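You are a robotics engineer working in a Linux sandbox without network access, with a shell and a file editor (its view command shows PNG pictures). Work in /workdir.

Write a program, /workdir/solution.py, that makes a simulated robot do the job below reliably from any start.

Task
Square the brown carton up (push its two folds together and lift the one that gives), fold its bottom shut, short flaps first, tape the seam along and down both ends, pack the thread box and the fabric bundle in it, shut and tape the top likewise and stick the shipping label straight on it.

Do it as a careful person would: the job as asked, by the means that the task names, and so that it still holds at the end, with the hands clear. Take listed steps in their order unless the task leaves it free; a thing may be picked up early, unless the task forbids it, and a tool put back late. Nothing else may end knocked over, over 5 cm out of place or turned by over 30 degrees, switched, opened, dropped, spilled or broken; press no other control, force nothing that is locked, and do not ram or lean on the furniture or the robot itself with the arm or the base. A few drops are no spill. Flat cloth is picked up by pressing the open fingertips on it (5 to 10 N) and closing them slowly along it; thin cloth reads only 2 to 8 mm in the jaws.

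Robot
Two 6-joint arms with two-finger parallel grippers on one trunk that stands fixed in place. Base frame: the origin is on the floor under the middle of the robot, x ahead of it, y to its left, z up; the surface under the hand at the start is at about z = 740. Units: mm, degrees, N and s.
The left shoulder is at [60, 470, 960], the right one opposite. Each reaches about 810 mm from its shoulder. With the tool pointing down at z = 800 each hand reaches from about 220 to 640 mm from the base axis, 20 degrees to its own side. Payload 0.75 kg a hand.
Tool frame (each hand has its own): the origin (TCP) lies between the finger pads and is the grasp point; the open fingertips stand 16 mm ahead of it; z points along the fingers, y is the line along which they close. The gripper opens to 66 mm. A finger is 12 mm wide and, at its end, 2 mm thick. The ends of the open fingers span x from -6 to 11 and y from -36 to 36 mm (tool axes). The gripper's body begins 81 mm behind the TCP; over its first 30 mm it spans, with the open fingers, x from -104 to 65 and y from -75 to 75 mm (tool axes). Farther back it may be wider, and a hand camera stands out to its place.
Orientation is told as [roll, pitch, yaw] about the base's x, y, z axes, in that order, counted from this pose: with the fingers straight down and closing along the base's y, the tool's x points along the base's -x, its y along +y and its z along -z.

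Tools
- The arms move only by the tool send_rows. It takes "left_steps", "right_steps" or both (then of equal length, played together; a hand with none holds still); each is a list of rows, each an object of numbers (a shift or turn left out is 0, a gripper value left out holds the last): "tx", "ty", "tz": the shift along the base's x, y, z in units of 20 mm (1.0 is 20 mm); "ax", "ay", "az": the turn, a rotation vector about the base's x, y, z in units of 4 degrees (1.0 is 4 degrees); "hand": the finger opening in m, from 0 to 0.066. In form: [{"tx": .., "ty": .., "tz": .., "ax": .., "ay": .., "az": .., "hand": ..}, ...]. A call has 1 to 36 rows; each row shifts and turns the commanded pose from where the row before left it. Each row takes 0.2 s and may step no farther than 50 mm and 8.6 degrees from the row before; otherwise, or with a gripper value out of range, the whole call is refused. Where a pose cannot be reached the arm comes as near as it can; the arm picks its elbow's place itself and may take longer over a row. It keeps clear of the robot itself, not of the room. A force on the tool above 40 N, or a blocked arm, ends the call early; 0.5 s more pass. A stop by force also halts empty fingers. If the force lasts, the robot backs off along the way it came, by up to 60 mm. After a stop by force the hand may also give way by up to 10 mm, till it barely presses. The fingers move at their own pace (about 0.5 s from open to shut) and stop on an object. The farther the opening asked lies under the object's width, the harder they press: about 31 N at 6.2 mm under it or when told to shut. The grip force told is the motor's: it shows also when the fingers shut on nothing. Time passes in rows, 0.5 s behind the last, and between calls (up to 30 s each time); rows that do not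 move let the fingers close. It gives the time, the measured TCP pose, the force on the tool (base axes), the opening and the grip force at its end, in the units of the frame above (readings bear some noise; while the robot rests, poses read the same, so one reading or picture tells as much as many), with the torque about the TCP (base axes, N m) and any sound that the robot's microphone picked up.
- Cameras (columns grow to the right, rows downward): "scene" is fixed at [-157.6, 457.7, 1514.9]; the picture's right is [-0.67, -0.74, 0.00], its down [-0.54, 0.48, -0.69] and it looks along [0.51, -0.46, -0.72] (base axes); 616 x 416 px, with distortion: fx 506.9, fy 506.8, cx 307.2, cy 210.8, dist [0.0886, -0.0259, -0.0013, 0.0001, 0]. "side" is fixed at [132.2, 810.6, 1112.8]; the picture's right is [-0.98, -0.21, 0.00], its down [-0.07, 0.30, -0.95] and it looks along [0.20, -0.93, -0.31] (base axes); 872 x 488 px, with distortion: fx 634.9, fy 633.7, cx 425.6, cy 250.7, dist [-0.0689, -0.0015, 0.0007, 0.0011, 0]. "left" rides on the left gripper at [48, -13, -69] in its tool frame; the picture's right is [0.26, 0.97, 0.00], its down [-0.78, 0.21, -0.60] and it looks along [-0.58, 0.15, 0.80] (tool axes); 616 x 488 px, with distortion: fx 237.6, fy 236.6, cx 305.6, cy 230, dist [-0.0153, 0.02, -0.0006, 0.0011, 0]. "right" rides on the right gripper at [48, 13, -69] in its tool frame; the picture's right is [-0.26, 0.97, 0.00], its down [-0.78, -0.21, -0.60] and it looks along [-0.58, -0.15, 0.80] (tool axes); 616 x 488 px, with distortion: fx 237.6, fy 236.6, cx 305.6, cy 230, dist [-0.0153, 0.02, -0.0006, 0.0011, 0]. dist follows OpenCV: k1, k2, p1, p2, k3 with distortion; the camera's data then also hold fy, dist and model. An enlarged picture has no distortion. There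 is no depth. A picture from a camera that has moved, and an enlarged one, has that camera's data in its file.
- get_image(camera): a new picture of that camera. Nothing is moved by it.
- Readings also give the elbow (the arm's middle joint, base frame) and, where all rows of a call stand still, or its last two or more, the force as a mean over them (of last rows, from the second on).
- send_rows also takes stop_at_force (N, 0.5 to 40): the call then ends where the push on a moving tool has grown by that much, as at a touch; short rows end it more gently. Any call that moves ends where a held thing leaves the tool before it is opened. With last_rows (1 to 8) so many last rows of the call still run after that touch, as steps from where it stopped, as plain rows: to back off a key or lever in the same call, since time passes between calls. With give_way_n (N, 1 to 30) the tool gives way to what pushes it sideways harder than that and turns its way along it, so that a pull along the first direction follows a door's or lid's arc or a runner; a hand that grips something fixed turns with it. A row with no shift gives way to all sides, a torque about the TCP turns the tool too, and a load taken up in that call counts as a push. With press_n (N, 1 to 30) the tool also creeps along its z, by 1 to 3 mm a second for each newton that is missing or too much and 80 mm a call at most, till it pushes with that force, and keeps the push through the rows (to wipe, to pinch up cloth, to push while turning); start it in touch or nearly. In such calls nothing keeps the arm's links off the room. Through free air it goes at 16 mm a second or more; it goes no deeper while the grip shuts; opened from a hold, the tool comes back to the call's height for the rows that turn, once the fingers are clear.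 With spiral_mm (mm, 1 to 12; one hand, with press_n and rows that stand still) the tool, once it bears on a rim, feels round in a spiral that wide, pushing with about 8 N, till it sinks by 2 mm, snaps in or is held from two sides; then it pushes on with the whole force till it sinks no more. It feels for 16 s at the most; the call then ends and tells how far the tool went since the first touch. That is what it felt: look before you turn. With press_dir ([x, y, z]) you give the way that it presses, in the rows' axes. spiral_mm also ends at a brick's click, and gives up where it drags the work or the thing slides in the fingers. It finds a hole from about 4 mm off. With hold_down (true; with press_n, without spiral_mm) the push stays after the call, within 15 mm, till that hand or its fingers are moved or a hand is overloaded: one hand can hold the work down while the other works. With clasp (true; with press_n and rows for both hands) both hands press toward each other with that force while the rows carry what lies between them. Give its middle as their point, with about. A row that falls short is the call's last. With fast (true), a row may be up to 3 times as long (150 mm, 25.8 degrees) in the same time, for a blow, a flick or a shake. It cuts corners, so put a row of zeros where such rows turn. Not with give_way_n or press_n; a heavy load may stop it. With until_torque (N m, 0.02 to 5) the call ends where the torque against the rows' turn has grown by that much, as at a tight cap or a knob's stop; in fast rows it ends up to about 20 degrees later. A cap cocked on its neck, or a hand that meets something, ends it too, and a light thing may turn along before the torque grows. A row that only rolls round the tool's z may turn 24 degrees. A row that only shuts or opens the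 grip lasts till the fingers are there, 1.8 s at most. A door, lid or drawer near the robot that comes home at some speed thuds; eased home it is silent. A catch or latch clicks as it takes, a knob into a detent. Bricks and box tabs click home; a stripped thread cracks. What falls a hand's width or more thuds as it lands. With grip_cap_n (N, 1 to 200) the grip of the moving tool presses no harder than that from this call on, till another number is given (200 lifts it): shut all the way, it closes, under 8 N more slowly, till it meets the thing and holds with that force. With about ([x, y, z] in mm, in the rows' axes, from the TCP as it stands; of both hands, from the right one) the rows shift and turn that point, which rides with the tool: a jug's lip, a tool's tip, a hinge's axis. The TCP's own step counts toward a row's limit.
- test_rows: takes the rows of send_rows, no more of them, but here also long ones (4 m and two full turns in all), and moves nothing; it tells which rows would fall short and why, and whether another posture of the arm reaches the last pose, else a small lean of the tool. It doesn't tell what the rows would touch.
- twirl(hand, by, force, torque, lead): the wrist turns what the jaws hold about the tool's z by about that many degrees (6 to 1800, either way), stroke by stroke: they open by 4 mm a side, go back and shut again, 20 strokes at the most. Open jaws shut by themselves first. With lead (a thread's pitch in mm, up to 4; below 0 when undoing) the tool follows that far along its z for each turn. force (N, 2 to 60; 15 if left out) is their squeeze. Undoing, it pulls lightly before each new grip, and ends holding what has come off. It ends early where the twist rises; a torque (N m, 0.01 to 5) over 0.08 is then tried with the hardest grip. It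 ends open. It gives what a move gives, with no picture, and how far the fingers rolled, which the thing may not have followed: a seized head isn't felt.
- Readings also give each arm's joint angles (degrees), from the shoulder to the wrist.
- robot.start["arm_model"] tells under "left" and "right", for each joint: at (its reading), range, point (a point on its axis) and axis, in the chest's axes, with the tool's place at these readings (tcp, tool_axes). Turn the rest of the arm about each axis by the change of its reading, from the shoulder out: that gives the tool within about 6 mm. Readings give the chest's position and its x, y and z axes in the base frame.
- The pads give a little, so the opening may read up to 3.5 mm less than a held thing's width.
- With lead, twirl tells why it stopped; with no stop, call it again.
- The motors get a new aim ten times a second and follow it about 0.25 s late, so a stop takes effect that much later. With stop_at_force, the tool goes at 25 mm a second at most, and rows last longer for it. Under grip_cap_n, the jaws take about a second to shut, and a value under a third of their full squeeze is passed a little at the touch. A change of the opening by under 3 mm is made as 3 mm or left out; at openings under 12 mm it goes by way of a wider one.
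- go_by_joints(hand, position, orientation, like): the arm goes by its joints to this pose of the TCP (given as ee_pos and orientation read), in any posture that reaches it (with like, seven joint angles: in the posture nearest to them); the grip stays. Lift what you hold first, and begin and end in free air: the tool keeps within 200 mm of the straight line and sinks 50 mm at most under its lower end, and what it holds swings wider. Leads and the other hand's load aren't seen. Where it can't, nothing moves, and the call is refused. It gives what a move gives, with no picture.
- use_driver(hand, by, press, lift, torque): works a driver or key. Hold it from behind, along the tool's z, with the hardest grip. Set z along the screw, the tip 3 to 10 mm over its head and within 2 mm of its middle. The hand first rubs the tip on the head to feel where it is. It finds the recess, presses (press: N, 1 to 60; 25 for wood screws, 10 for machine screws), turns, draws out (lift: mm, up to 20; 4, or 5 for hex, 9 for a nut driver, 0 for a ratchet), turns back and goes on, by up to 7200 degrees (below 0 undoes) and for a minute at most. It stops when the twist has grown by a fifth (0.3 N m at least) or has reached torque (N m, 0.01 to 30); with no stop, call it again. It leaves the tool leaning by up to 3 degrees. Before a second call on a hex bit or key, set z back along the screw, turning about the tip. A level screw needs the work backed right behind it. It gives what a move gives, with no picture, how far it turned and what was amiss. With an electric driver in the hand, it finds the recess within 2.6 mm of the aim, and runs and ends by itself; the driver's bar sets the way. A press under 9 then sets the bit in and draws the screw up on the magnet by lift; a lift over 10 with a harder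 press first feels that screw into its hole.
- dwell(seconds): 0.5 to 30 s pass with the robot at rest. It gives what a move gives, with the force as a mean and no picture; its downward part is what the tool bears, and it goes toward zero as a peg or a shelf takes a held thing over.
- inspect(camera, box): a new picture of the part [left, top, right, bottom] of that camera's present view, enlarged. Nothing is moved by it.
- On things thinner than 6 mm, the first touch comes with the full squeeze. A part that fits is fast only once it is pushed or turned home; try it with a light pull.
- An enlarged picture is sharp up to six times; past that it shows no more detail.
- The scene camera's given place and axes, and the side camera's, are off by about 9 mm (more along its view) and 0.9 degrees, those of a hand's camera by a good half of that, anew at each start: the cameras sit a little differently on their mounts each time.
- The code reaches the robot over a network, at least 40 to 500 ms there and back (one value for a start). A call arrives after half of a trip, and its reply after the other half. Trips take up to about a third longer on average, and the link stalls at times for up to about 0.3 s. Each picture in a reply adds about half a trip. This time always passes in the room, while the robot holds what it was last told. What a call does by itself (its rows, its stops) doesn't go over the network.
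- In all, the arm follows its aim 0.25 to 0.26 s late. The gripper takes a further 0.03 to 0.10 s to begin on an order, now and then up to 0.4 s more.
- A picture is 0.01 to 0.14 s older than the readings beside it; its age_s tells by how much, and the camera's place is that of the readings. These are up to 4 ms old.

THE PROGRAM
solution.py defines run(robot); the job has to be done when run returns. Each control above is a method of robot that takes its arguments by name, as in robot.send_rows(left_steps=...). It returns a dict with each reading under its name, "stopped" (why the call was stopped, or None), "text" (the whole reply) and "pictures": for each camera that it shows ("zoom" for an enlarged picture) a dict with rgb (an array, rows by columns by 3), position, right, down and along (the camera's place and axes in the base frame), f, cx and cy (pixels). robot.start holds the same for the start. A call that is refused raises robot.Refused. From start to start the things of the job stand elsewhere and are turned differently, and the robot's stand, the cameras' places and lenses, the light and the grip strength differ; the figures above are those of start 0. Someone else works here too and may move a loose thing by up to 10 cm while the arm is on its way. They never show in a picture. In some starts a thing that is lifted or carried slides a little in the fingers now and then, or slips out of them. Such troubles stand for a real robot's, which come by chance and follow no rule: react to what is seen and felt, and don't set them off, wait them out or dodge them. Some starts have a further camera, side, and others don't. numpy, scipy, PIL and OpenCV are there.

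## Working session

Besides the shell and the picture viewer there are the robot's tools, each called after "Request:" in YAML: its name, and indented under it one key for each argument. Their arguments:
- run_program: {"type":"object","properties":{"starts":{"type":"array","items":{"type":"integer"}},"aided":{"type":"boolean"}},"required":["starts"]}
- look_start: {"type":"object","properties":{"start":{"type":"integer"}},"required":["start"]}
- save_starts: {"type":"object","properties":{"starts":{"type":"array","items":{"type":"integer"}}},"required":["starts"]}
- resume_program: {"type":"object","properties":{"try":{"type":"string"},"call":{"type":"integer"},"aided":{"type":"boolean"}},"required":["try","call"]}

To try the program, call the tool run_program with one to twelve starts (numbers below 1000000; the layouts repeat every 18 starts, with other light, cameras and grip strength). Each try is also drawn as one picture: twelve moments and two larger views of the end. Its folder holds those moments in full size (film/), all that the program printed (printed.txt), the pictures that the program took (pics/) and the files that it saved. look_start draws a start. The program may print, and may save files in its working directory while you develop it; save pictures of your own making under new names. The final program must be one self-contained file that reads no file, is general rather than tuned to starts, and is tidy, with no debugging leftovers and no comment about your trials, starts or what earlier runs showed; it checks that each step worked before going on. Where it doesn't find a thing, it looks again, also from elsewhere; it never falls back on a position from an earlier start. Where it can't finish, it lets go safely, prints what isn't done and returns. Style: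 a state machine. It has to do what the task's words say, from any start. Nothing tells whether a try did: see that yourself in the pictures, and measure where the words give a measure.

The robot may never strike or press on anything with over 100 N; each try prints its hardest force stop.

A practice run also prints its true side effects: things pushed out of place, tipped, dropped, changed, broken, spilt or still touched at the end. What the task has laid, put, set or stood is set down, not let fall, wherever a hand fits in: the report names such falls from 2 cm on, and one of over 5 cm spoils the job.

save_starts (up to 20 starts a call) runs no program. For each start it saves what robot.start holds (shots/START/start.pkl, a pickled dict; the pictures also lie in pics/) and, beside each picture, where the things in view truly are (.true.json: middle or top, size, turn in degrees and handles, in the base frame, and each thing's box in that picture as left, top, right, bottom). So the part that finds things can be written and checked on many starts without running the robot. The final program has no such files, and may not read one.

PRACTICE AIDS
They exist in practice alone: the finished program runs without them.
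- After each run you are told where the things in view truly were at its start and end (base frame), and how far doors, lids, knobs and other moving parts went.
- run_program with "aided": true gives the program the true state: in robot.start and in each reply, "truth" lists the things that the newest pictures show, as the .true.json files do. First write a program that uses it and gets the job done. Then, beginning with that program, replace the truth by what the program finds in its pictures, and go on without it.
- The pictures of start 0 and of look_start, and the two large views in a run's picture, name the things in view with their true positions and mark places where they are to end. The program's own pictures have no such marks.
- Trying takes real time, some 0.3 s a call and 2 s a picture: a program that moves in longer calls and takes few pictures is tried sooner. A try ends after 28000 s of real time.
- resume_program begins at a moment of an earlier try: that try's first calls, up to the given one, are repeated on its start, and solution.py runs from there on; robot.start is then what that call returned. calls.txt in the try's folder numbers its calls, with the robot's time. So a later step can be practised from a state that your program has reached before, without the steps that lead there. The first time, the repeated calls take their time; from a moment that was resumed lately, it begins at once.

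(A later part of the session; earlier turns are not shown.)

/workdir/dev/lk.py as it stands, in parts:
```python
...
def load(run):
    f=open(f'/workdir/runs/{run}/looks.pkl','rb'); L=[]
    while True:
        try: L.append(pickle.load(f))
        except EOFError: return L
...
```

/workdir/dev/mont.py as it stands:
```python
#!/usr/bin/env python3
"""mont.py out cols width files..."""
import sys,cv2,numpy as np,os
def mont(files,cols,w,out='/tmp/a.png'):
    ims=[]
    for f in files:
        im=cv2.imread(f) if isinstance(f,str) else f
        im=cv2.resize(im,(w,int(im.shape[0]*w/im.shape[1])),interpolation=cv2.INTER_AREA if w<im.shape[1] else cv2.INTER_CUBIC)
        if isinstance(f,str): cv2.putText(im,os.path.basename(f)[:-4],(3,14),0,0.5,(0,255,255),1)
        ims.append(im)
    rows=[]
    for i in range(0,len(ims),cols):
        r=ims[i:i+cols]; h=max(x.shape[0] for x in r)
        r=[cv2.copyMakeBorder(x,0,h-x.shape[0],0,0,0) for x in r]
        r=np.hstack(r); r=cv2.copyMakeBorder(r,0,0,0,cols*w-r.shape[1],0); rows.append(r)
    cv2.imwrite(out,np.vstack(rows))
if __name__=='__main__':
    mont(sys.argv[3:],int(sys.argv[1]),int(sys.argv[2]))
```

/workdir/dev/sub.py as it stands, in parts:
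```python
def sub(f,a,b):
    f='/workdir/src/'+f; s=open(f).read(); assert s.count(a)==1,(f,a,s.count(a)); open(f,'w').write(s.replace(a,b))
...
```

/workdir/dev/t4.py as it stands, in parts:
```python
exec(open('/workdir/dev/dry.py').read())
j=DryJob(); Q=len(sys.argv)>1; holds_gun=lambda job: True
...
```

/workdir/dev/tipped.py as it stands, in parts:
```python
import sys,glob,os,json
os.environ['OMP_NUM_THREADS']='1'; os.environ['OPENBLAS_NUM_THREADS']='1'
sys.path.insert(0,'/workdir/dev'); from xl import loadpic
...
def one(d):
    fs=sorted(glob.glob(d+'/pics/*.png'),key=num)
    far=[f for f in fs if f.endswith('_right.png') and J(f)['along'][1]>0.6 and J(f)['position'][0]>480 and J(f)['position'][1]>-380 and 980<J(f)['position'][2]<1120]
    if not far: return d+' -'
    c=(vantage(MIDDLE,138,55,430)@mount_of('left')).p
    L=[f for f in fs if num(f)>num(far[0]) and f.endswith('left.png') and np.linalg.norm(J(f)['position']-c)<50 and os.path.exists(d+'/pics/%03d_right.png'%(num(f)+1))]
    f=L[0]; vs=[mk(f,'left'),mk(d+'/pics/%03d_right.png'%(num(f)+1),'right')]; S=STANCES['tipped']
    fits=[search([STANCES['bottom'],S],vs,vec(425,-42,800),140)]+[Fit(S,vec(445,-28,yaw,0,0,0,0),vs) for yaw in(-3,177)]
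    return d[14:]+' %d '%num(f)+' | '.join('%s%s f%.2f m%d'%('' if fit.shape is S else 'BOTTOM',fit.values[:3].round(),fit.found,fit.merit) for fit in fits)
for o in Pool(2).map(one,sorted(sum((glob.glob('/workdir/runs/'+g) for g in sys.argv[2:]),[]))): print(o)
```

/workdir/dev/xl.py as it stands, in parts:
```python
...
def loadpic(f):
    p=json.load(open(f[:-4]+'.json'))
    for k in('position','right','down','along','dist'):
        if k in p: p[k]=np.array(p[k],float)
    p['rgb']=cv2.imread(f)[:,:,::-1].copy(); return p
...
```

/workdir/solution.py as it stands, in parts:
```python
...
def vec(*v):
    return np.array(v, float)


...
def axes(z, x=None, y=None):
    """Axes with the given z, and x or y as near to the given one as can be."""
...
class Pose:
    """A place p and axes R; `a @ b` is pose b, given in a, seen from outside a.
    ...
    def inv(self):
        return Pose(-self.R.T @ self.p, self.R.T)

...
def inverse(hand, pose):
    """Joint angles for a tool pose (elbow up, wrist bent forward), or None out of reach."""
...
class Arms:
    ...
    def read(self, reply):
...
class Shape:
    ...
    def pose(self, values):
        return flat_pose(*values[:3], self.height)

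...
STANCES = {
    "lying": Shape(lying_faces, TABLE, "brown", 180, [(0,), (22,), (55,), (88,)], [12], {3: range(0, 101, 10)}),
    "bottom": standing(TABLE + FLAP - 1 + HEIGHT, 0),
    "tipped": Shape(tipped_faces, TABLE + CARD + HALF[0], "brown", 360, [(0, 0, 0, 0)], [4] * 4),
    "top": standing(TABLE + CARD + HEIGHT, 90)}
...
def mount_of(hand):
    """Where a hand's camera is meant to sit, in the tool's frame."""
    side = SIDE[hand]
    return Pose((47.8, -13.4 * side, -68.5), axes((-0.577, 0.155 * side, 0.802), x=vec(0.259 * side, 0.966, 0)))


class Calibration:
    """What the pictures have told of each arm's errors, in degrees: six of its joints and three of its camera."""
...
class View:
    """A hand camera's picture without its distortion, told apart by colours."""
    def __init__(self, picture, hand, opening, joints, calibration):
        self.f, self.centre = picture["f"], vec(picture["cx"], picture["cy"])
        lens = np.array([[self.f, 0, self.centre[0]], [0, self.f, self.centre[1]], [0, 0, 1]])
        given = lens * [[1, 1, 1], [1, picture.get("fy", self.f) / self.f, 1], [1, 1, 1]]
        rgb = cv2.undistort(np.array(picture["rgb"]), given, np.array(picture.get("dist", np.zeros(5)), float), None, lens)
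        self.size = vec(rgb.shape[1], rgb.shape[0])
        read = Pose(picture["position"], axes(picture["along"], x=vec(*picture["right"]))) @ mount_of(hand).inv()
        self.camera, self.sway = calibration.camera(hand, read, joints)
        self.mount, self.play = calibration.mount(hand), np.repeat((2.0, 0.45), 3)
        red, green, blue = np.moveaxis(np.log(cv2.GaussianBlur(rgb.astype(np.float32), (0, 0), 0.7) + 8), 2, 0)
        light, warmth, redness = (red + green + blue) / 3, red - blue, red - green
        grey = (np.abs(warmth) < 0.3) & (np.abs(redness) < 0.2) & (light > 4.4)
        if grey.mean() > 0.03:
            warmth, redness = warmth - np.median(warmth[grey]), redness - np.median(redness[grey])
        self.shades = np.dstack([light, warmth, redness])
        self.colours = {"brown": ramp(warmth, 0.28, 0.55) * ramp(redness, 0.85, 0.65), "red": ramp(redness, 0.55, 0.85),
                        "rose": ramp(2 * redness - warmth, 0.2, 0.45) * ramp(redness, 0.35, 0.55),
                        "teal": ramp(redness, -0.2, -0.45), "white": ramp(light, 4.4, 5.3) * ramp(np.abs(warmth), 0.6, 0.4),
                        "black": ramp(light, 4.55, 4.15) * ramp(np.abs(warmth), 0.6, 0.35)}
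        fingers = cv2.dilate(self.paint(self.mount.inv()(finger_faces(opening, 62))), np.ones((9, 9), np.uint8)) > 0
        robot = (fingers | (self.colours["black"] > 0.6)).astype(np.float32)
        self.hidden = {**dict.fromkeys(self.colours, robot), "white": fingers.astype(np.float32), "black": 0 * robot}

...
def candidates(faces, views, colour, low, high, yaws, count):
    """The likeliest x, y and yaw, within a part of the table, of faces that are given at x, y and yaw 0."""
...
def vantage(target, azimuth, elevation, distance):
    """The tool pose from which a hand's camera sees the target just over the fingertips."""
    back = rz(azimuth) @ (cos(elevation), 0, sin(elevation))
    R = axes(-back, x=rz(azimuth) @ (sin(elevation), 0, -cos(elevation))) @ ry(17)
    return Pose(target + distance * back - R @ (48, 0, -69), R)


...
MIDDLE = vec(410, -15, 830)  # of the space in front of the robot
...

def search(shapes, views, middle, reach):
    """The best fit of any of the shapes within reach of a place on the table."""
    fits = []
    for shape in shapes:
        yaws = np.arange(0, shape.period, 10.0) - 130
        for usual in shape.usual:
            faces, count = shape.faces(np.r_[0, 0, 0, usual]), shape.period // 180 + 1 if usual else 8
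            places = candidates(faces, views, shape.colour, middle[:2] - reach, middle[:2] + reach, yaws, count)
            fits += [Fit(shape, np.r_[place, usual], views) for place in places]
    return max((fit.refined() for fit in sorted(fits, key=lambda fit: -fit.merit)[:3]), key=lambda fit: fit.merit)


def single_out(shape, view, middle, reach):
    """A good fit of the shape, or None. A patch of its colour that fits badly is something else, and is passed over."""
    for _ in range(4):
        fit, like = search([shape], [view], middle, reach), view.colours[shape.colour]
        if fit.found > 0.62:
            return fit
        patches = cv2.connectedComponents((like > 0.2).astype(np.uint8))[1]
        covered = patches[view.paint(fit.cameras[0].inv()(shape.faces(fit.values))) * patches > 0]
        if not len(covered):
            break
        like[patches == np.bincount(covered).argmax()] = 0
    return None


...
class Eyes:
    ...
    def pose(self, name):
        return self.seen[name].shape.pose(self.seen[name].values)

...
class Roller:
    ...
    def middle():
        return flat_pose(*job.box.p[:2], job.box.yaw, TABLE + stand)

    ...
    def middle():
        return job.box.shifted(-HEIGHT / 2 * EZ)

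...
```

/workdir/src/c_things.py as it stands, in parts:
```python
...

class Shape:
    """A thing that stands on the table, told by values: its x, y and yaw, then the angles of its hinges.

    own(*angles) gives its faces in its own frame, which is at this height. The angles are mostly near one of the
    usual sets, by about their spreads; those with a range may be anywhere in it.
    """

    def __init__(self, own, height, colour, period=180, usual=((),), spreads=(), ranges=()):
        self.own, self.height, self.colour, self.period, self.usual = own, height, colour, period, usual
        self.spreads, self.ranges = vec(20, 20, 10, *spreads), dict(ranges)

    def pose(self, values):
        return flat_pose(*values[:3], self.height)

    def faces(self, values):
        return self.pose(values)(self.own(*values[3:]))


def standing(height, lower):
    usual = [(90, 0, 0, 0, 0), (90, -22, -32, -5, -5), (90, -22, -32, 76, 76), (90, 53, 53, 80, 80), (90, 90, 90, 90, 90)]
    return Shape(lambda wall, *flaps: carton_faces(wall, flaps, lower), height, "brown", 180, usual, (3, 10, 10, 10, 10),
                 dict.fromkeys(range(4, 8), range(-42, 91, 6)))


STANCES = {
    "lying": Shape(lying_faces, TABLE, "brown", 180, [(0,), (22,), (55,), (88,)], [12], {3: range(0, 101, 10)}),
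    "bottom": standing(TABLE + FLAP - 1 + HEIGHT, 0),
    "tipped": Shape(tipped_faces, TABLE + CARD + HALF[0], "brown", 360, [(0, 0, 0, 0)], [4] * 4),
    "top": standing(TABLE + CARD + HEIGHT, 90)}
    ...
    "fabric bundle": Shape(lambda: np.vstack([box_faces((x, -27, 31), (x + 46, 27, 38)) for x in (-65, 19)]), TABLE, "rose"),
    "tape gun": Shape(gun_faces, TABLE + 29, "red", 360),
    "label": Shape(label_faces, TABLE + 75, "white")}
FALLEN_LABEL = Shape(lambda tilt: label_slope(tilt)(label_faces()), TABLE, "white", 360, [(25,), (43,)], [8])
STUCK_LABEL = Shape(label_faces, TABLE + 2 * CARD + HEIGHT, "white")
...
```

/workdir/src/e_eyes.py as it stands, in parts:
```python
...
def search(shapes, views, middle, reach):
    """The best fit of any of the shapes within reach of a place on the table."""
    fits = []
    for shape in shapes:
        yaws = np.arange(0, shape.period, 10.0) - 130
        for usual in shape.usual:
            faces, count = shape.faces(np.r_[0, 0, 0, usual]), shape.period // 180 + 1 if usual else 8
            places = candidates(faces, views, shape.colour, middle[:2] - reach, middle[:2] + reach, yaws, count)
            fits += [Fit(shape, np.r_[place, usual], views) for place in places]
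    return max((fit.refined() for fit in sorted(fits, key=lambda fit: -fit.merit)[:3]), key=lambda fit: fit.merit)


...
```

View /tmp/a.png

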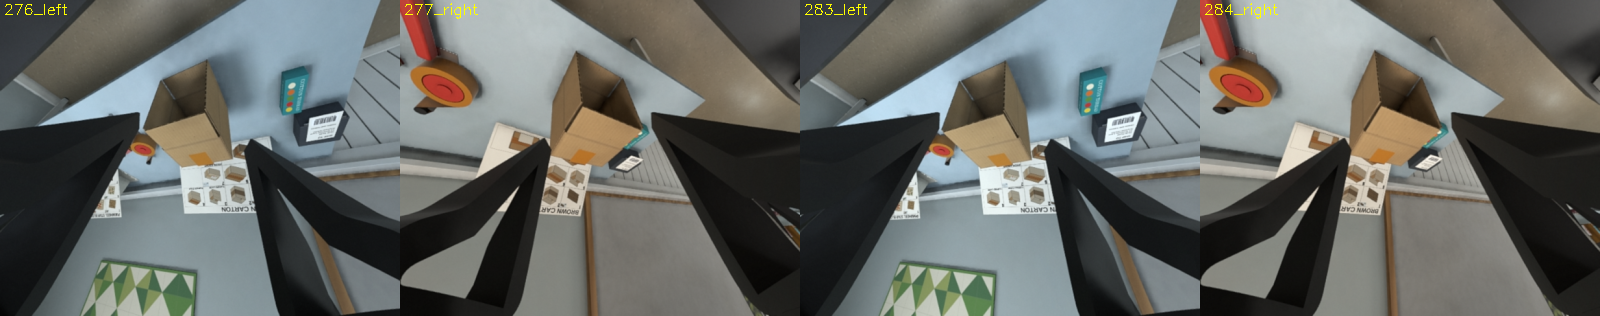

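```bash
cd /workdir; grep -n "period\|, 180, \|, 360" src/*.py | cut -c1-190; python3 - <<'E'
import sys; sys.path.insert(0,'dev')
from sub import sub
sub('e_eyes.py','''        yaws = np.arange(0, shape.period, 10.0) - 130
        for usual in shape.usual:
            faces, count = shape.faces(np.r_[0, 0, 0, usual]), shape.period // 180 + 1 if usual else 8
            places = candidates(faces, views, shape.colour, middle[:2] - reach, middle[:2] + reach, yaws, count)
''','''        for usual in shape.usual:
            faces, count = shape.faces(np.r_[0, 0, 0, usual]), max(8 // len(shape.usual), 2)
            places = candidates(faces, views, shape.colour, middle[:2] - reach, middle[:2] + reach, shape.yaws, count)
''')
sub('c_things.py','''class Shape:
''','''HALF_TURN, FULL_TURN, AHEAD = np.arange(-130, 50, 10.0), np.arange(-130, 230, 10.0), np.arange(-60, 61, 10.0)


class Shape:
''')
sub('c_things.py','''    own(*angles) gives its faces in its own frame, which is at this height. The angles are mostly near one of the
    usual sets, by about their spreads; those with a range may be anywhere in it.
''','''    own(*angles) gives its faces in its own frame, which is at this height. It is looked for at these yaws. The angles
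    are mostly near one of the usual sets, by about their spreads; those with a range may be anywhere in it.
''')
sub('c_things.py','colour, period=180, usual','colour, yaws=HALF_TURN, usual')
sub('c_things.py','self.period, self.usual = own, height, colour, period, usual','self.yaws, self.usual = own, height, colour, yaws, usual')
sub('c_things.py','''height, "brown", 180, usual, (3, 10, 10, 10, 10),
                 dict''','''height, "brown", HALF_TURN, usual,
                 (3, 10, 10, 10, 10), dict''')
sub('c_things.py','TABLE, "brown", 180, [(0,)','TABLE, "brown", HALF_TURN, [(0,)')
sub('c_things.py','"brown", 360, [(0, 0, 0, 0)]','"brown", AHEAD, [(0, 0, 0, 0)]')
sub('c_things.py','"red", 360)','"red", FULL_TURN)')
sub('c_things.py','"white", 360, [(25,)','"white", FULL_TURN, [(25,)')
E
python3 dev/build.py; python3 dev/tipped.py solution.py '102_*' '100_*' '098_*' '097_*' | cut -d'|' -f1 | paste - - 
```

```text
src/a_geometry.py:35:def wrap(degrees, period=360.0):
src/a_geometry.py:36:    return (degrees + period / 2) % period - period / 2
src/c_things.py:66:    return np.vstack([handle[:, [0, 1, 2, 3] + [3] * 16], [HUB + [36 * rz(angle) @ EX for angle in range(0, 360, 18)]]])
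src/c_things.py:100:    def __init__(self, own, height, colour, period=180, usual=((),), spreads=(), ranges=()):
src/c_things.py:101:        self.own, self.height, self.colour, self.period, self.usual = own, height, colour, period, usual
src/c_things.py:113:    return Shape(lambda wall, *flaps: carton_faces(wall, flaps, lower), height, "brown", 180, usual, (3, 10, 10, 10, 10),
src/c_things.py:118:    "lying": Shape(lying_faces, TABLE, "brown", 180, [(0,), (22,), (55,), (88,)], [12], {3: range(0, 101, 10)}),
src/c_things.py:120:    "tipped": Shape(tipped_faces, TABLE + CARD + HALF[0], "brown", 360, [(0, 0, 0, 0)], [4] * 4),
src/c_things.py:126:    "tape gun": Shape(gun_faces, TABLE + 29, "red", 360),
src/c_things.py:128:FALLEN_LABEL = Shape(lambda tilt: label_slope(tilt)(label_faces()), TABLE, "white", 360, [(25,), (43,)], [8])
src/e_eyes.py:13:        yaws = np.arange(0, shape.period, 10.0) - 130
src/e_eyes.py:15:            faces, count = shape.faces(np.r_[0, 0, 0, usual]), shape.period // 180 + 1 if usual else 8
2093 lines; longest 125
097_start210 266 [490. -20.  -5.] f0.93 m404 	097_start211 262 [467. -30.  -7.] f0.91 m348 
097_start212 359 [463. -24.  -4.] f0.89 m357 	097_start213 275 [467. -28.  -5.] f0.93 m413 
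097_start214 255 [486. -43.  -7.] f0.96 m404 	097_start215 254 [474. -44.  -6.] f0.90 m333 
098_start200 262 [466. -35. -10.] f0.78 m306 	098_start201 255 [468. -26.  -6.] f0.92 m376 
098_start216 259 [478. -23.  -4.] f0.95 m437 	098_start217 264 [464. -26.  -4.] f0.90 m380 
098_start218 265 [468. -38.  -7.] f0.88 m348 	098_start219 271 [469. -32.  -6.] f0.88 m317 
100_start220 256 [473. -43.  -8.] f0.93 m356 	100_start221 271 [466. -32.  -7.] f0.92 m397 
100_start223 271 [474. -32.  -5.] f0.91 m313 	100_start236 256 [467. -35.  -8.] f0.91 m386 
100_start237 264 [478. -39.  -7.] f0.91 m354 	100_start255 266 [472. -30.  -6.] f0.93 m355 
102_start222 276 [507. -21.  -5.] f0.86 m275 	102_start224 282 [461. -24.  -5.] f0.91 m376 
102_start225 255 [459. -26.  -4.] f0.91 m408 	102_start226 271 [474. -43.  -8.] f0.93 m354 
102_start227 262 [469. -36.  -7.] f0.91 m389 	102_start228 269 [462. -30.  -7.] f0.91 m415 
```

```bash
cd /workdir; python3 dev/lint.py | tail -4; timeout 300 python3 dev/t4.py q 2>&1 | tail -3 | cut -c1-200; cp solution.py /tmp/audit_prog.py; cat > dev/audit.py <<'E'
"""audit.py program globs: the carton search against a more thorough one, on the pictures of unaided tries"""
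import sys,glob,os,json
os.environ['OMP_NUM_THREADS']='1'; os.environ['OPENBLAS_NUM_THREADS']='1'
sys.path.insert(0,'/workdir/dev'); from xl import loadpic
src=open(sys.argv[1]).read(); exec(src)
exec(src[src.index('def search('):src.index('def single_out(')].replace('def search','def thorough').replace('max(8 // len(shape.usual), 2)','5').replace('[:3]','[:5]'))
cv2.setNumThreads(1); np.set_printoptions(suppress=True,linewidth=200)
def mk(f,hand):
    p=loadpic(f); read=Pose(p['position'],axes(p['along'],x=vec(*p['right'])))@mount_of(hand).inv()
    return View(p,hand,66,inverse(hand,read),Calibration())
num=lambda f:int(os.path.basename(f).split('_')[0])
J=lambda f: json.load(open(f[:-4]+'.json'))
ORDER=list(STANCES); c=(vantage(MIDDLE,138,55,430)@mount_of('left')).p
for d in sorted(sum((glob.glob('/workdir/runs/'+g) for g in sys.argv[2:]),[])):
    fs=sorted(glob.glob(d+'/pics/*left.png'),key=num); k=0; place=MIDDLE; reach=230; n=0
    for f in fs:
        g=d+'/pics/%03d_right.png'%(num(f)+1)
        if np.linalg.norm(J(f)['position']-c)>50 or not os.path.exists(g): continue
        vs=[mk(f,'left'),mk(g,'right')]; fit=search([STANCES[ORDER[k]]],vs,place,reach)
        if fit.found<0.8 and k<3:
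            other=search([STANCES[ORDER[k+1]]],vs,place,reach)
            if other.merit>fit.merit: fit=other; k+=1
        best=thorough([fit.shape],vs,place,reach); n+=1
        if best.merit>1.12*fit.merit or fit.found<0.72 or np.abs((fit.values-best.values)[3:]).max()>14:
            print(d[14:],num(f),ORDER[k],fit.values.round().astype(int),'f%.2f m%d |'%(fit.found,fit.merit),best.values.round().astype(int),'f%.2f m%d'%(best.found,best.merit),flush=True)
        place,reach=best.shape.pose(best.values).p,140
    print(d[14:],n,'pairs',flush=True)
E
nohup nice -n 19 python3 dev/audit.py /tmp/audit_prog.py '102_*' '100_*' > /tmp/audit.txt 2>&1 &
```

```text
never read: ['_', '__call__', '__init__', '__matmul__', 'run', 'score']
candidates unused {'score'}
undefined: ['trouble']
long: []
    fit, like = search([shape], [view], middle, reach), view.colours[shape.colour]
                                                        ^^^^^^^^^^^^
AttributeError: 'NoneType' object has no attribute 'colours'
```

Request:
run_program:
  starts: [229,230,231,232,233,234]

```text
start 229: the program ran to its end; ended at 1072 s after 641 calls; force stops 0; side effects: none; picture: runs/103_start229/film.png
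truly, at the start (base frame, mm): brown carton middle [445.0, 40.0, 742.0], turned -90.0 degrees; thread box middle [456.0, 277.0, 762.0], turned -112.0 degrees; brown carton inside top [400.0, 40.0, 818.0], turned -90.0 degrees; fabric bundle middle [491.0, -500.0, 759.0], turned -10.0 degrees; shipping label middle [684.0, 237.0, 815.0], turned -88.0 degrees; brown carton back bottom flap middle [355.0, -110.0, 751.0], turned to 0.0 degrees (shut 90.0, open 0.0); brown carton right bottom flap middle [359.0, -140.0, 744.0], turned to -0.0 degrees (shut 90.0, open 0.0); brown carton back wall middle [444.0, -110.0, 751.0], turned to 178.0 degrees (shut 90.0, open 0.0); brown carton right wall middle [444.0, -140.0, 744.0], turned to 2.0 degrees (shut 90.0, open 0.0); brown carton front bottom flap middle [356.0, 40.0, 742.0], turned to 0.0 degrees (shut 90.0, open 0.0); brown carton left bottom flap middle [360.0, 70.0, 748.0], turned to 0.0 degrees (shut 90.0, open 0.0); brown carton back top flap middle [533.0, -111.0, 751.0], turned to 0.0 degrees (shut 90.0, open 0.0); brown carton left wall middle [445.0, 70.0, 748.0], turned to 2.0 degrees (shut 90.0, open 0.0); red tape gun middle [486.0, -335.0, 769.0], turned 11.0 degrees; brown carton front top flap middle [534.0, 39.0, 742.0], turned to 0.0 degrees (shut 90.0, open 0.0); brown carton left top flap middle [530.0, 70.0, 748.0], turned to 0.0 degrees (shut 90.0, open 0.0)
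truly, at the end (base frame, mm): brown carton middle [392.0, -120.0, 792.0], turned 159.0 degrees; thread box middle [401.0, -92.0, 769.0], turned -21.0 degrees; brown carton inside top [419.0, -48.0, 748.0], turned 159.0 degrees; fabric bundle middle [438.0, -21.0, 766.0], turned -25.0 degrees; shipping label middle [684.0, 237.0, 815.0], turned -88.0 degrees; brown carton front top flap middle [405.0, -84.0, 843.0], turned to 90.2 degrees (shut 90.0, open 0.0); brown carton right top flap middle [357.0, -25.0, 839.0], turned to 90.0 degrees (shut 90.0, open 0.0); brown carton back top flap middle [437.0, -14.0, 843.0], turned to 90.3 degrees (shut 90.0, open 0.0); brown carton right wall middle [322.0, -10.0, 792.0], turned to 91.7 degrees (shut 90.0, open 0.0); brown carton left top flap middle [486.0, -72.0, 839.0], turned to 90.0 degrees (shut 90.0, open 0.0); brown carton back wall middle [451.0, 22.0, 792.0], turned to 88.3 degrees (shut 90.0, open 0.0); brown carton front bottom flap middle [405.0, -84.0, 742.0], turned to 90.0 degrees (shut 90.0, open 0.0); brown carton left wall middle [521.0, -87.0, 792.0], turned to 91.7 degrees (shut 90.0, open 0.0); brown carton back bottom flap middle [437.0, -14.0, 742.0], turned to 90.0 degrees (shut 90.0, open 0.0); brown carton left bottom flap middle [486.0, -72.0, 745.0], turned to 89.7 degrees (shut 90.0, open 0.0)
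truly, parts that move: brown carton back bottom flap turns from 90 (shut) to 0 (open) degrees: 0 at the start, -47.7 to 90.3 on the way, 90 at the end; brown carton right bottom flap turns from 90 (shut) to 0 (open) degrees: -0 at the start, -18 to 134.4 on the way, 89.7 at the end; brown carton back wall turns from 90 (shut) to 0 (open) degrees: 178 at the start, 45 to 178 on the way, 88.3 at the end; brown carton right wall turns from 90 (shut) to 0 (open) degrees: 2 at the start, 2 to 135 on the way, 91.7 at the end; brown carton front bottom flap turns from 90 (shut) to 0 (open) degrees: 0 at the start, -72.1 to 90.3 on the way, 90 at the end; brown carton left bottom flap turns from 90 (shut) to 0 (open) degrees: 0 at the start, -17.5 to 136.7 on the way, 89.7 at the end; brown carton back top flap turns from 90 (shut) to 0 (open) degrees: 0 at the start, -49.3 to 90.3 on the way, 90.3 at the end; brown carton left wall turns from 90 (shut) to 0 (open) degrees: 2 at the start, 2 to 135 on the way, 91.7 at the end
look_at_carton: the label is not to be seen
look_at_carton: the label is not to be seen
look_at_carton: the label is not to be seen
look_at_carton: the label is not to be seen
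take_label: the label is not to be seen
take_label: the label is not to be seen
take_label: the label is not to be seen
take_label: the label is not to be seen
take_label: the label is not to be seen
take_label: the label is not to be seen
take_label: the label is not to be seen
take_label: tried too often
Not done: the label is not stuck on

start 230: the program ran to its end; ended at 1172 s after 616 calls; force stops 0; side effects: none; picture: runs/103_start230/film.png
truly, at the start (base frame, mm): brown carton middle [379.0, 52.0, 742.0], turned -75.0 degrees; thread box middle [523.0, 310.0, 762.0], turned -128.0 degrees; brown carton inside top [335.0, 40.0, 818.0], turned -75.0 degrees; fabric bundle middle [493.0, -507.0, 759.0], turned 6.0 degrees; shipping label middle [662.0, 246.0, 815.0], turned -72.0 degrees; brown carton back bottom flap middle [331.0, -116.0, 751.0], turned to 0.0 degrees (shut 90.0, open 0.0); brown carton back wall middle [417.0, -93.0, 751.0], turned to 178.0 degrees (shut 90.0, open 0.0); brown carton left wall middle [371.0, 81.0, 748.0], turned to 2.0 degrees (shut 90.0, open 0.0); brown carton left bottom flap middle [289.0, 59.0, 748.0], turned to 0.0 degrees (shut 90.0, open 0.0); brown carton front bottom flap middle [293.0, 29.0, 742.0], turned to 0.0 degrees (shut 90.0, open 0.0); brown carton back top flap middle [503.0, -71.0, 751.0], turned to 0.0 degrees (shut 90.0, open 0.0); brown carton left top flap middle [453.0, 102.0, 748.0], turned to 0.0 degrees (shut 90.0, open 0.0); brown carton front top flap middle [464.0, 74.0, 742.0], turned to 0.0 degrees (shut 90.0, open 0.0); red tape gun middle [470.0, -341.0, 769.0], turned 11.0 degrees
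truly, at the end (base frame, mm): brown carton middle [409.0, -113.0, 792.0], turned 166.0 degrees; thread box middle [417.0, -81.0, 769.0], turned 169.0 degrees; brown carton inside top [428.0, -38.0, 748.0], turned 166.0 degrees; fabric bundle middle [436.0, 5.0, 766.0], turned -14.0 degrees; shipping label middle [441.0, -9.0, 845.0], turned -103.0 degrees; brown carton right top flap middle [363.0, -23.0, 839.0], turned to 90.0 degrees (shut 90.0, open 0.0); brown carton front top flap middle [418.0, -76.0, 843.0], turned to 90.2 degrees (shut 90.0, open 0.0); brown carton back top flap middle [441.0, -2.0, 843.0], turned to 90.3 degrees (shut 90.0, open 0.0); brown carton right wall middle [326.0, -12.0, 792.0], turned to 91.7 degrees (shut 90.0, open 0.0); brown carton left top flap middle [497.0, -54.0, 839.0], turned to 90.0 degrees (shut 90.0, open 0.0); brown carton back wall middle [451.0, 35.0, 792.0], turned to 88.3 degrees (shut 90.0, open 0.0); brown carton front bottom flap middle [418.0, -76.0, 742.0], turned to 90.0 degrees (shut 90.0, open 0.0); brown carton left wall middle [533.0, -65.0, 792.0], turned to 91.7 degrees (shut 90.0, open 0.0); brown carton back bottom flap middle [441.0, -2.0, 742.0], turned to 90.0 degrees (shut 90.0, open 0.0)
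truly, parts that move: brown carton back bottom flap turns from 90 (shut) to 0 (open) degrees: 0 at the start, -49.5 to 90.3 on the way, 90 at the end; brown carton back wall turns from 90 (shut) to 0 (open) degrees: 178 at the start, 45 to 178 on the way, 88.3 at the end; brown carton left wall turns from 90 (shut) to 0 (open) degrees: 2 at the start, 2 to 135 on the way, 91.7 at the end; brown carton left bottom flap turns from 90 (shut) to 0 (open) degrees: 0 at the start, -18.5 to 133 on the way, 89.7 at the end; brown carton front bottom flap turns from 90 (shut) to 0 (open) degrees: 0 at the start, -71.4 to 90.3 on the way, 90 at the end; brown carton back top flap turns from 90 (shut) to 0 (open) degrees: 0 at the start, -49.2 to 90.3 on the way, 90.3 at the end; brown carton left top flap turns from 90 (shut) to 0 (open) degrees: 0 at the start, 0 to 119.8 on the way, 90 at the end; brown carton front top flap turns from 90 (shut) to 0 (open) degrees: 0 at the start, -71.1 to 90.3 on the way, 90.2 at the end
snap_open: did not feel the folds
take_label: the label is not to be seen
take_label: the label is not to be seen
take_label: the label is not to be seen
take_label: the label is not to be seen
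take_label: the label is not to be seen
take_label: the label is not to be seen
Done.

start 231: the program ran to its end; ended at 741 s after 436 calls; force stops 1, the hardest at 40 N; side effects: mo thread was dropped, not set down; thread box was let fall 6 cm into its place; picture: runs/103_start231/film.png
truly, at the start (base frame, mm): brown carton middle [432.0, 51.0, 742.0], turned -117.0 degrees; thread box middle [324.0, 261.0, 762.0], turned -130.0 degrees; brown carton inside top [392.0, 71.0, 818.0], turned -117.0 degrees; fabric bundle middle [543.0, -447.0, 759.0], turned 0.0 degrees; shipping label middle [607.0, 291.0, 815.0], turned -71.0 degrees; brown carton back wall middle [364.0, -83.0, 751.0], turned to 178.0 degrees (shut 90.0, open 0.0); brown carton back bottom flap middle [285.0, -44.0, 751.0], turned to 0.0 degrees (shut 90.0, open 0.0); brown carton right bottom flap middle [275.0, -72.0, 744.0], turned to -0.0 degrees (shut 90.0, open 0.0); brown carton back top flap middle [444.0, -123.0, 751.0], turned to 0.0 degrees (shut 90.0, open 0.0); brown carton left bottom flap middle [369.0, 116.0, 748.0], turned to 0.0 degrees (shut 90.0, open 0.0); brown carton front bottom flap middle [352.0, 91.0, 742.0], turned to 0.0 degrees (shut 90.0, open 0.0); brown carton left wall middle [445.0, 78.0, 748.0], turned to 2.0 degrees (shut 90.0, open 0.0); brown carton front top flap middle [511.0, 11.0, 742.0], turned to 0.0 degrees (shut 90.0, open 0.0); brown carton left top flap middle [521.0, 40.0, 748.0], turned to 0.0 degrees (shut 90.0, open 0.0); red tape gun middle [451.0, -321.0, 769.0], turned 6.0 degrees; label feeder middle [631.0, 299.0, 777.0], turned -71.0 degrees
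truly, at the end (base frame, mm): brown carton middle [376.0, -109.0, 792.0], turned 157.0 degrees; thread box middle [388.0, 265.0, 762.0], turned -130.0 degrees; brown carton inside top [406.0, -38.0, 748.0], turned 157.0 degrees; fabric bundle middle [543.0, -447.0, 759.0], turned 0.0 degrees; shipping label middle [607.0, 291.0, 815.0], turned -71.0 degrees; brown carton back top flap middle [447.0, 43.0, 878.0], turned to -22.1 degrees (shut 90.0, open 0.0); brown carton front top flap middle [368.0, -128.0, 875.0], turned to -32.4 degrees (shut 90.0, open 0.0); brown carton right top flap middle [311.0, 2.0, 877.0], turned to 0.9 degrees (shut 90.0, open 0.0); brown carton back wall middle [442.0, 30.0, 792.0], turned to 87.8 degrees (shut 90.0, open 0.0); label feeder middle [631.0, 299.0, 777.0], turned -71.0 degrees; brown carton right wall middle [310.0, 2.0, 792.0], turned to 92.2 degrees (shut 90.0, open 0.0); brown carton back bottom flap middle [427.0, -5.0, 742.0], turned to 90.1 degrees (shut 90.0, open 0.0); brown carton right bottom flap middle [345.0, -14.0, 746.0], turned to 89.9 degrees (shut 90.0, open 0.0); brown carton left top flap middle [507.0, -81.0, 877.0], turned to 0.0 degrees (shut 90.0, open 0.0); brown carton front bottom flap middle [391.0, -74.0, 742.0], turned to 90.2 degrees (shut 90.0, open 0.0); brown carton left bottom flap middle [473.0, -65.0, 746.0], turned to 89.9 degrees (shut 90.0, open 0.0)
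truly, parts that move: brown carton back wall turns from 90 (shut) to 0 (open) degrees: 178 at the start, 45 to 178 on the way, 87.8 at the end; brown carton back bottom flap turns from 90 (shut) to 0 (open) degrees: 0 at the start, -49.8 to 90.3 on the way, 90.1 at the end; brown carton right bottom flap turns from 90 (shut) to 0 (open) degrees: -0 at the start, -16 to 131.2 on the way, 89.9 at the end; brown carton back top flap turns from 90 (shut) to 0 (open) degrees: 0 at the start, -48 to 2.3 on the way, -22.1 at the end; brown carton left bottom flap turns from 90 (shut) to 0 (open) degrees: 0 at the start, -17.7 to 136 on the way, 89.9 at the end; brown carton front bottom flap turns from 90 (shut) to 0 (open) degrees: 0 at the start, -71.3 to 90.3 on the way, 90.2 at the end; brown carton left wall turns from 90 (shut) to 0 (open) degrees: 2 at the start, 2 to 135 on the way, 92.2 at the end; brown carton front top flap turns from 90 (shut) to 0 (open) degrees: 0 at the start, -70.9 to 6.4 on the way, -32.4 at the end
pack: the left hand cannot get there
pack: the left hand cannot get there
pack: met something at the thread box
pack: the left hand cannot get there
pack: the left hand cannot get there
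pack: the left hand cannot get there
pack: the left hand cannot get there
pack: the left hand cannot get there
put_back: tried too often
Not done: the thread box is not packed; the fabric bundle is not packed; the top is not shut and taped; the label is not stuck on

start 232: the program ran to its end; ended at 856 s after 451 calls; force stops 0; side effects: none; picture: runs/103_start232/film.png
truly, at the start (base frame, mm): brown carton middle [395.0, 10.0, 742.0], turned -90.0 degrees; thread box middle [334.0, 281.0, 762.0], turned -111.0 degrees; brown carton inside top [350.0, 10.0, 818.0], turned -90.0 degrees; fabric bundle middle [534.0, -509.0, 759.0], turned 7.0 degrees; shipping label middle [535.0, 275.0, 815.0], turned -90.0 degrees; brown carton back bottom flap middle [306.0, -140.0, 751.0], turned to 0.0 degrees (shut 90.0, open 0.0); brown carton back wall middle [395.0, -140.0, 751.0], turned to 178.0 degrees (shut 90.0, open 0.0); brown carton right wall middle [395.0, -170.0, 744.0], turned to 2.0 degrees (shut 90.0, open 0.0); brown carton front bottom flap middle [306.0, 10.0, 742.0], turned to 0.0 degrees (shut 90.0, open 0.0); brown carton left bottom flap middle [310.0, 40.0, 748.0], turned to 0.0 degrees (shut 90.0, open 0.0); brown carton back top flap middle [484.0, -140.0, 751.0], turned to 0.0 degrees (shut 90.0, open 0.0); brown carton left wall middle [395.0, 40.0, 748.0], turned to 2.0 degrees (shut 90.0, open 0.0); brown carton right top flap middle [480.0, -170.0, 744.0], turned to -0.0 degrees (shut 90.0, open 0.0); brown carton front top flap middle [484.0, 10.0, 742.0], turned to 0.0 degrees (shut 90.0, open 0.0); brown carton left top flap middle [480.0, 40.0, 748.0], turned to 0.0 degrees (shut 90.0, open 0.0); label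 feeder middle [561.0, 275.0, 777.0], turned -90.0 degrees
truly, at the end (base frame, mm): brown carton middle [419.0, -113.0, 792.0], turned 168.0 degrees; thread box middle [422.0, -81.0, 769.0], turned -10.0 degrees; brown carton inside top [435.0, -38.0, 748.0], turned 168.0 degrees; fabric bundle middle [439.0, 3.0, 766.0], turned -12.0 degrees; shipping label middle [451.0, -12.0, 845.0], turned -102.0 degrees; brown carton right top flap middle [370.0, -25.0, 839.0], turned to 90.0 degrees (shut 90.0, open 0.0); brown carton front top flap middle [427.0, -75.0, 843.0], turned to 90.2 degrees (shut 90.0, open 0.0); brown carton back top flap middle [448.0, -1.0, 843.0], turned to 90.3 degrees (shut 90.0, open 0.0); brown carton right wall middle [333.0, -15.0, 792.0], turned to 91.7 degrees (shut 90.0, open 0.0); brown carton left top flap middle [505.0, -51.0, 839.0], turned to 90.0 degrees (shut 90.0, open 0.0); brown carton back wall middle [456.0, 37.0, 792.0], turned to 88.3 degrees (shut 90.0, open 0.0); brown carton front bottom flap middle [427.0, -75.0, 742.0], turned to 90.0 degrees (shut 90.0, open 0.0); brown carton left wall middle [542.0, -61.0, 792.0], turned to 91.7 degrees (shut 90.0, open 0.0); brown carton back bottom flap middle [448.0, -1.0, 742.0], turned to 90.0 degrees (shut 90.0, open 0.0)
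truly, parts that move: brown carton back bottom flap turns from 90 (shut) to 0 (open) degrees: 0 at the start, -48.2 to 90.3 on the way, 90 at the end; brown carton back wall turns from 90 (shut) to 0 (open) degrees: 178 at the start, 45 to 178 on the way, 88.3 at the end; brown carton right wall turns from 90 (shut) to 0 (open) degrees: 2 at the start, 2 to 135 on the way, 91.7 at the end; brown carton front bottom flap turns from 90 (shut) to 0 (open) degrees: 0 at the start, -71.8 to 90.3 on the way, 90 at the end; brown carton left bottom flap turns from 90 (shut) to 0 (open) degrees: 0 at the start, -15.9 to 136.3 on the way, 89.7 at the end; brown carton back top flap turns from 90 (shut) to 0 (open) degrees: 0 at the start, -49.1 to 90.3 on the way, 90.3 at the end; brown carton left wall turns from 90 (shut) to 0 (open) degrees: 2 at the start, 2 to 135 on the way, 91.7 at the end; brown carton right top flap turns from 90 (shut) to 0 (open) degrees: -0 at the start, -0 to 121.5 on the way, 90 at the end
Done.

start 233: the program ran to its end; ended at 1003 s after 444 calls; force stops 0; side effects: none; picture: runs/103_start233/film.png
truly, at the start (base frame, mm): brown carton middle [445.0, 10.0, 742.0], turned -90.0 degrees; thread box middle [356.0, 289.0, 762.0], turned 165.0 degrees; brown carton inside top [400.0, 10.0, 818.0], turned -90.0 degrees; fabric bundle middle [565.0, -490.0, 759.0], turned 2.0 degrees; shipping label middle [585.0, 275.0, 815.0], turned -90.0 degrees; brown carton left bottom flap middle [360.0, 40.0, 748.0], turned to 0.0 degrees (shut 90.0, open 0.0); brown carton back bottom flap middle [356.0, -140.0, 751.0], turned to 0.0 degrees (shut 90.0, open 0.0); brown carton left wall middle [445.0, 40.0, 748.0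], turned to 2.0 degrees (shut 90.0, open 0.0); brown carton right bottom flap middle [360.0, -170.0, 744.0], turned to -0.0 degrees (shut 90.0, open 0.0); brown carton front bottom flap middle [356.0, 10.0, 742.0], turned to 0.0 degrees (shut 90.0, open 0.0); brown carton back wall middle [445.0, -140.0, 751.0], turned to 178.0 degrees (shut 90.0, open 0.0); brown carton left top flap middle [530.0, 40.0, 748.0], turned to 0.0 degrees (shut 90.0, open 0.0); brown carton right wall middle [445.0, -170.0, 744.0], turned to 2.0 degrees (shut 90.0, open 0.0); brown carton front top flap middle [534.0, 10.0, 742.0], turned to 0.0 degrees (shut 90.0, open 0.0); label feeder middle [611.0, 275.0, 777.0], turned -90.0 degrees; brown carton back top flap middle [534.0, -140.0, 751.0], turned to 0.0 degrees (shut 90.0, open 0.0)
truly, at the end (base frame, mm): brown carton middle [412.0, -116.0, 792.0], turned 162.0 degrees; thread box middle [421.0, -87.0, 769.0], turned 163.0 degrees; brown carton inside top [436.0, -43.0, 748.0], turned 162.0 degrees; fabric bundle middle [441.0, -1.0, 766.0], turned -19.0 degrees; shipping label middle [450.0, -19.0, 845.0], turned -108.0 degrees; brown carton right top flap middle [372.0, -24.0, 839.0], turned to 90.0 degrees (shut 90.0, open 0.0); brown carton front top flap middle [424.0, -80.0, 843.0], turned to 90.0 degrees (shut 90.0, open 0.0); brown carton back top flap middle [452.0, -8.0, 843.0], turned to 90.3 degrees (shut 90.0, open 0.0); brown carton right wall middle [336.0, -11.0, 792.0], turned to 91.7 degrees (shut 90.0, open 0.0); brown carton left top flap middle [504.0, -63.0, 839.0], turned to 90.0 degrees (shut 90.0, open 0.0); brown carton back wall middle [464.0, 29.0, 792.0], turned to 88.3 degrees (shut 90.0, open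 0.0); brown carton right bottom flap middle [372.0, -24.0, 745.0], turned to 89.7 degrees (shut 90.0, open 0.0); brown carton front bottom flap middle [424.0, -80.0, 742.0], turned to 90.0 degrees (shut 90.0, open 0.0); brown carton left wall middle [540.0, -76.0, 792.0], turned to 91.7 degrees (shut 90.0, open 0.0); brown carton back bottom flap middle [452.0, -8.0, 742.0], turned to 90.0 degrees (shut 90.0, open 0.0)
truly, parts that move: brown carton left bottom flap turns from 90 (shut) to 0 (open) degrees: 0 at the start, -17.2 to 132.4 on the way, 89.7 at the end; brown carton back bottom flap turns from 90 (shut) to 0 (open) degrees: 0 at the start, -48.4 to 90.3 on the way, 90 at the end; brown carton left wall turns from 90 (shut) to 0 (open) degrees: 2 at the start, 2 to 135 on the way, 91.7 at the end; brown carton right bottom flap turns from 90 (shut) to 0 (open) degrees: -0 at the start, -19.3 to 137.3 on the way, 89.7 at the end; brown carton front bottom flap turns from 90 (shut) to 0 (open) degrees: 0 at the start, -72 to 90.3 on the way, 90 at the end; brown carton back wall turns from 90 (shut) to 0 (open) degrees: 178 at the start, 45 to 178 on the way, 88.3 at the end; brown carton left top flap turns from 90 (shut) to 0 (open) degrees: 0 at the start, 0 to 120.3 on the way, 90 at the end; brown carton right wall turns from 90 (shut) to 0 (open) degrees: 2 at the start, 2 to 135 on the way, 91.7 at the end
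Done.

start 234: the program ran to its end; ended at 1063 s after 487 calls; force stops 1, the hardest at 40 N; side effects: none; picture: runs/103_start234/film.png
truly, at the start (base frame, mm): brown carton middle [345.0, 10.0, 742.0], turned -90.0 degrees; thread box middle [261.0, 295.0, 762.0], turned -78.0 degrees; brown carton inside top [300.0, 10.0, 818.0], turned -90.0 degrees; fabric bundle middle [465.0, -490.0, 759.0], turned 2.0 degrees; shipping label middle [485.0, 275.0, 815.0], turned -90.0 degrees; brown carton back wall middle [345.0, -140.0, 751.0], turned to 178.0 degrees (shut 90.0, open 0.0); brown carton right wall middle [345.0, -170.0, 744.0], turned to 2.0 degrees (shut 90.0, open 0.0); brown carton back bottom flap middle [256.0, -140.0, 751.0], turned to 0.0 degrees (shut 90.0, open 0.0); brown carton back top flap middle [434.0, -140.0, 751.0], turned to 0.0 degrees (shut 90.0, open 0.0); brown carton right bottom flap middle [260.0, -170.0, 744.0], turned to -0.0 degrees (shut 90.0, open 0.0); brown carton right top flap middle [430.0, -170.0, 744.0], turned to -0.0 degrees (shut 90.0, open 0.0); brown carton left wall middle [345.0, 40.0, 748.0], turned to 2.0 degrees (shut 90.0, open 0.0); brown carton front bottom flap middle [256.0, 10.0, 742.0], turned to 0.0 degrees (shut 90.0, open 0.0); brown carton front top flap middle [434.0, 10.0, 742.0], turned to 0.0 degrees (shut 90.0, open 0.0); brown carton left bottom flap middle [260.0, 40.0, 748.0], turned to 0.0 degrees (shut 90.0, open 0.0); brown carton left top flap middle [430.0, 40.0, 748.0], turned to 0.0 degrees (shut 90.0, open 0.0)
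truly, at the end (base frame, mm): brown carton middle [385.0, -123.0, 792.0], turned 159.0 degrees; thread box middle [388.0, -90.0, 769.0], turned -21.0 degrees; brown carton inside top [412.0, -51.0, 748.0], turned 159.0 degrees; fabric bundle middle [423.0, -8.0, 766.0], turned -22.0 degrees; shipping label middle [430.0, -28.0, 845.0], turned -111.0 degrees; brown carton front top flap middle [398.0, -87.0, 843.0], turned to 90.2 degrees (shut 90.0, open 0.0); brown carton right top flap middle [350.0, -29.0, 839.0], turned to 90.0 degrees (shut 90.0, open 0.0); brown carton back top flap middle [430.0, -17.0, 843.0], turned to 90.3 degrees (shut 90.0, open 0.0); brown carton left top flap middle [479.0, -76.0, 839.0], turned to 90.0 degrees (shut 90.0, open 0.0); brown carton right wall middle [314.0, -14.0, 792.0], turned to 91.7 degrees (shut 90.0, open 0.0); brown carton back wall middle [444.0, 19.0, 792.0], turned to 88.3 degrees (shut 90.0, open 0.0); brown carton right bottom flap middle [350.0, -29.0, 745.0], turned to 89.7 degrees (shut 90.0, open 0.0); brown carton left wall middle [514.0, -90.0, 792.0], turned to 91.7 degrees (shut 90.0, open 0.0); brown carton back bottom flap middle [430.0, -17.0, 742.0], turned to 90.0 degrees (shut 90.0, open 0.0); brown carton left bottom flap middle [479.0, -76.0, 745.0], turned to 89.7 degrees (shut 90.0, open 0.0); red tape gun middle [375.0, -368.0, 769.0], turned 4.0 degrees
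truly, parts that move: brown carton back wall turns from 90 (shut) to 0 (open) degrees: 178 at the start, 45 to 178 on the way, 88.3 at the end; brown carton right wall turns from 90 (shut) to 0 (open) degrees: 2 at the start, 2 to 135 on the way, 91.7 at the end; brown carton back bottom flap turns from 90 (shut) to 0 (open) degrees: 0 at the start, -48.5 to 90.3 on the way, 90 at the end; brown carton back top flap turns from 90 (shut) to 0 (open) degrees: 0 at the start, -48.9 to 90.3 on the way, 90.3 at the end; brown carton right bottom flap turns from 90 (shut) to 0 (open) degrees: -0 at the start, -18.1 to 131.8 on the way, 89.7 at the end; brown carton right top flap turns from 90 (shut) to 0 (open) degrees: -0 at the start, -0 to 120.6 on the way, 90 at the end; brown carton left wall turns from 90 (shut) to 0 (open) degrees: 2 at the start, 2 to 135 on the way, 91.7 at the end; brown carton front bottom flap turns from 90 (shut) to 0 (open) degrees: 0 at the start, -71.8 to 90.3 on the way, 90 at the end
fold_long_flaps: the right hand is caught
Done.
```

```bash
cd /workdir; cat /tmp/audit.txt; ls runs/103_start229/pics | grep png | head -16 | tr '\n' ' '; P=runs/103_start229/pics; python3 dev/mont.py 4 400 $(ls $P/*left.png | sed -n 2,9p); grep -n "thing(" src/*.py | cut -c1-170
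```

```text
100_start220 17 pairs
100_start221 17 pairs
100_start223 18 pairs
100_start236 82 lying [ 378 -111   -1   95] f0.72 m476 | [376 -80   0  89] f0.98 m724
100_start236 17 pairs
100_start237 90 lying [450 -75  -1  89] f0.78 m392 | [423 -85  -1  89] f0.91 m534
100_start237 511 top [448 -44 -17  88  88  86  90  92] f0.97 m243 | [446 -39 -19  88  89  85  49  80] f0.96 m245
100_start237 17 pairs
100_start255 86 lying [446 -71   1  88] f0.71 m331 | [420 -78   1  88] f0.91 m512
100_start255 17 pairs
102_start222 18 pairs
102_start224 116 lying [427 -13  11  89] f0.49 m131 | [427 -13  11  89] f0.49 m131
102_start224 490 top [424 -37 -22  88  89  86  50  81] f0.95 m392 | [423 -40 -23  88  88  88  86  82] f0.97 m396
102_start224 524 top [422 -36 -21  88  88  86  50  80] f0.96 m278 | [416 -40 -24  88  93  91  86  88] f0.95 m281
102_start224 17 pairs
102_start225 17 pairs
102_start226 509 top [423 -55 -22  88  86  81  47  79] f0.88 m245 | [423 -48 -24  88  86  83  90  90] f0.90 m246
102_start226 16 pairs
102_start227 16 pairs
102_start228 17 pairs
000_left.png 000_right.png 000_scene.png 000_side.png 003_left.png 004_right.png 007_left.png 009_left.png 012_left.png 014_left.png 017_left.png 025_left.png 026_right.png 029_left.png 032_left.png 036_left.png src/e_eyes.py:97:    def thing(self, name, hand, closely=True):
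src/f_open.py:19:        label, gun = job.eyes.thing("label", "left", closely=False), job.eyes.thing("tape gun", "right", closely=False)
src/h_tape.py:76:    job.eyes.thing("tape gun", "right")
src/h_tape.py:83:    lying = job.eyes.thing("tape gun", "right")
src/i_pack.py:142:    if np.linalg.norm((job.eyes.thing(name, hand).p - shoulder(hand))[:2]) > 615:
src/j_label.py:51:    job.eyes.thing("label", "left")
```

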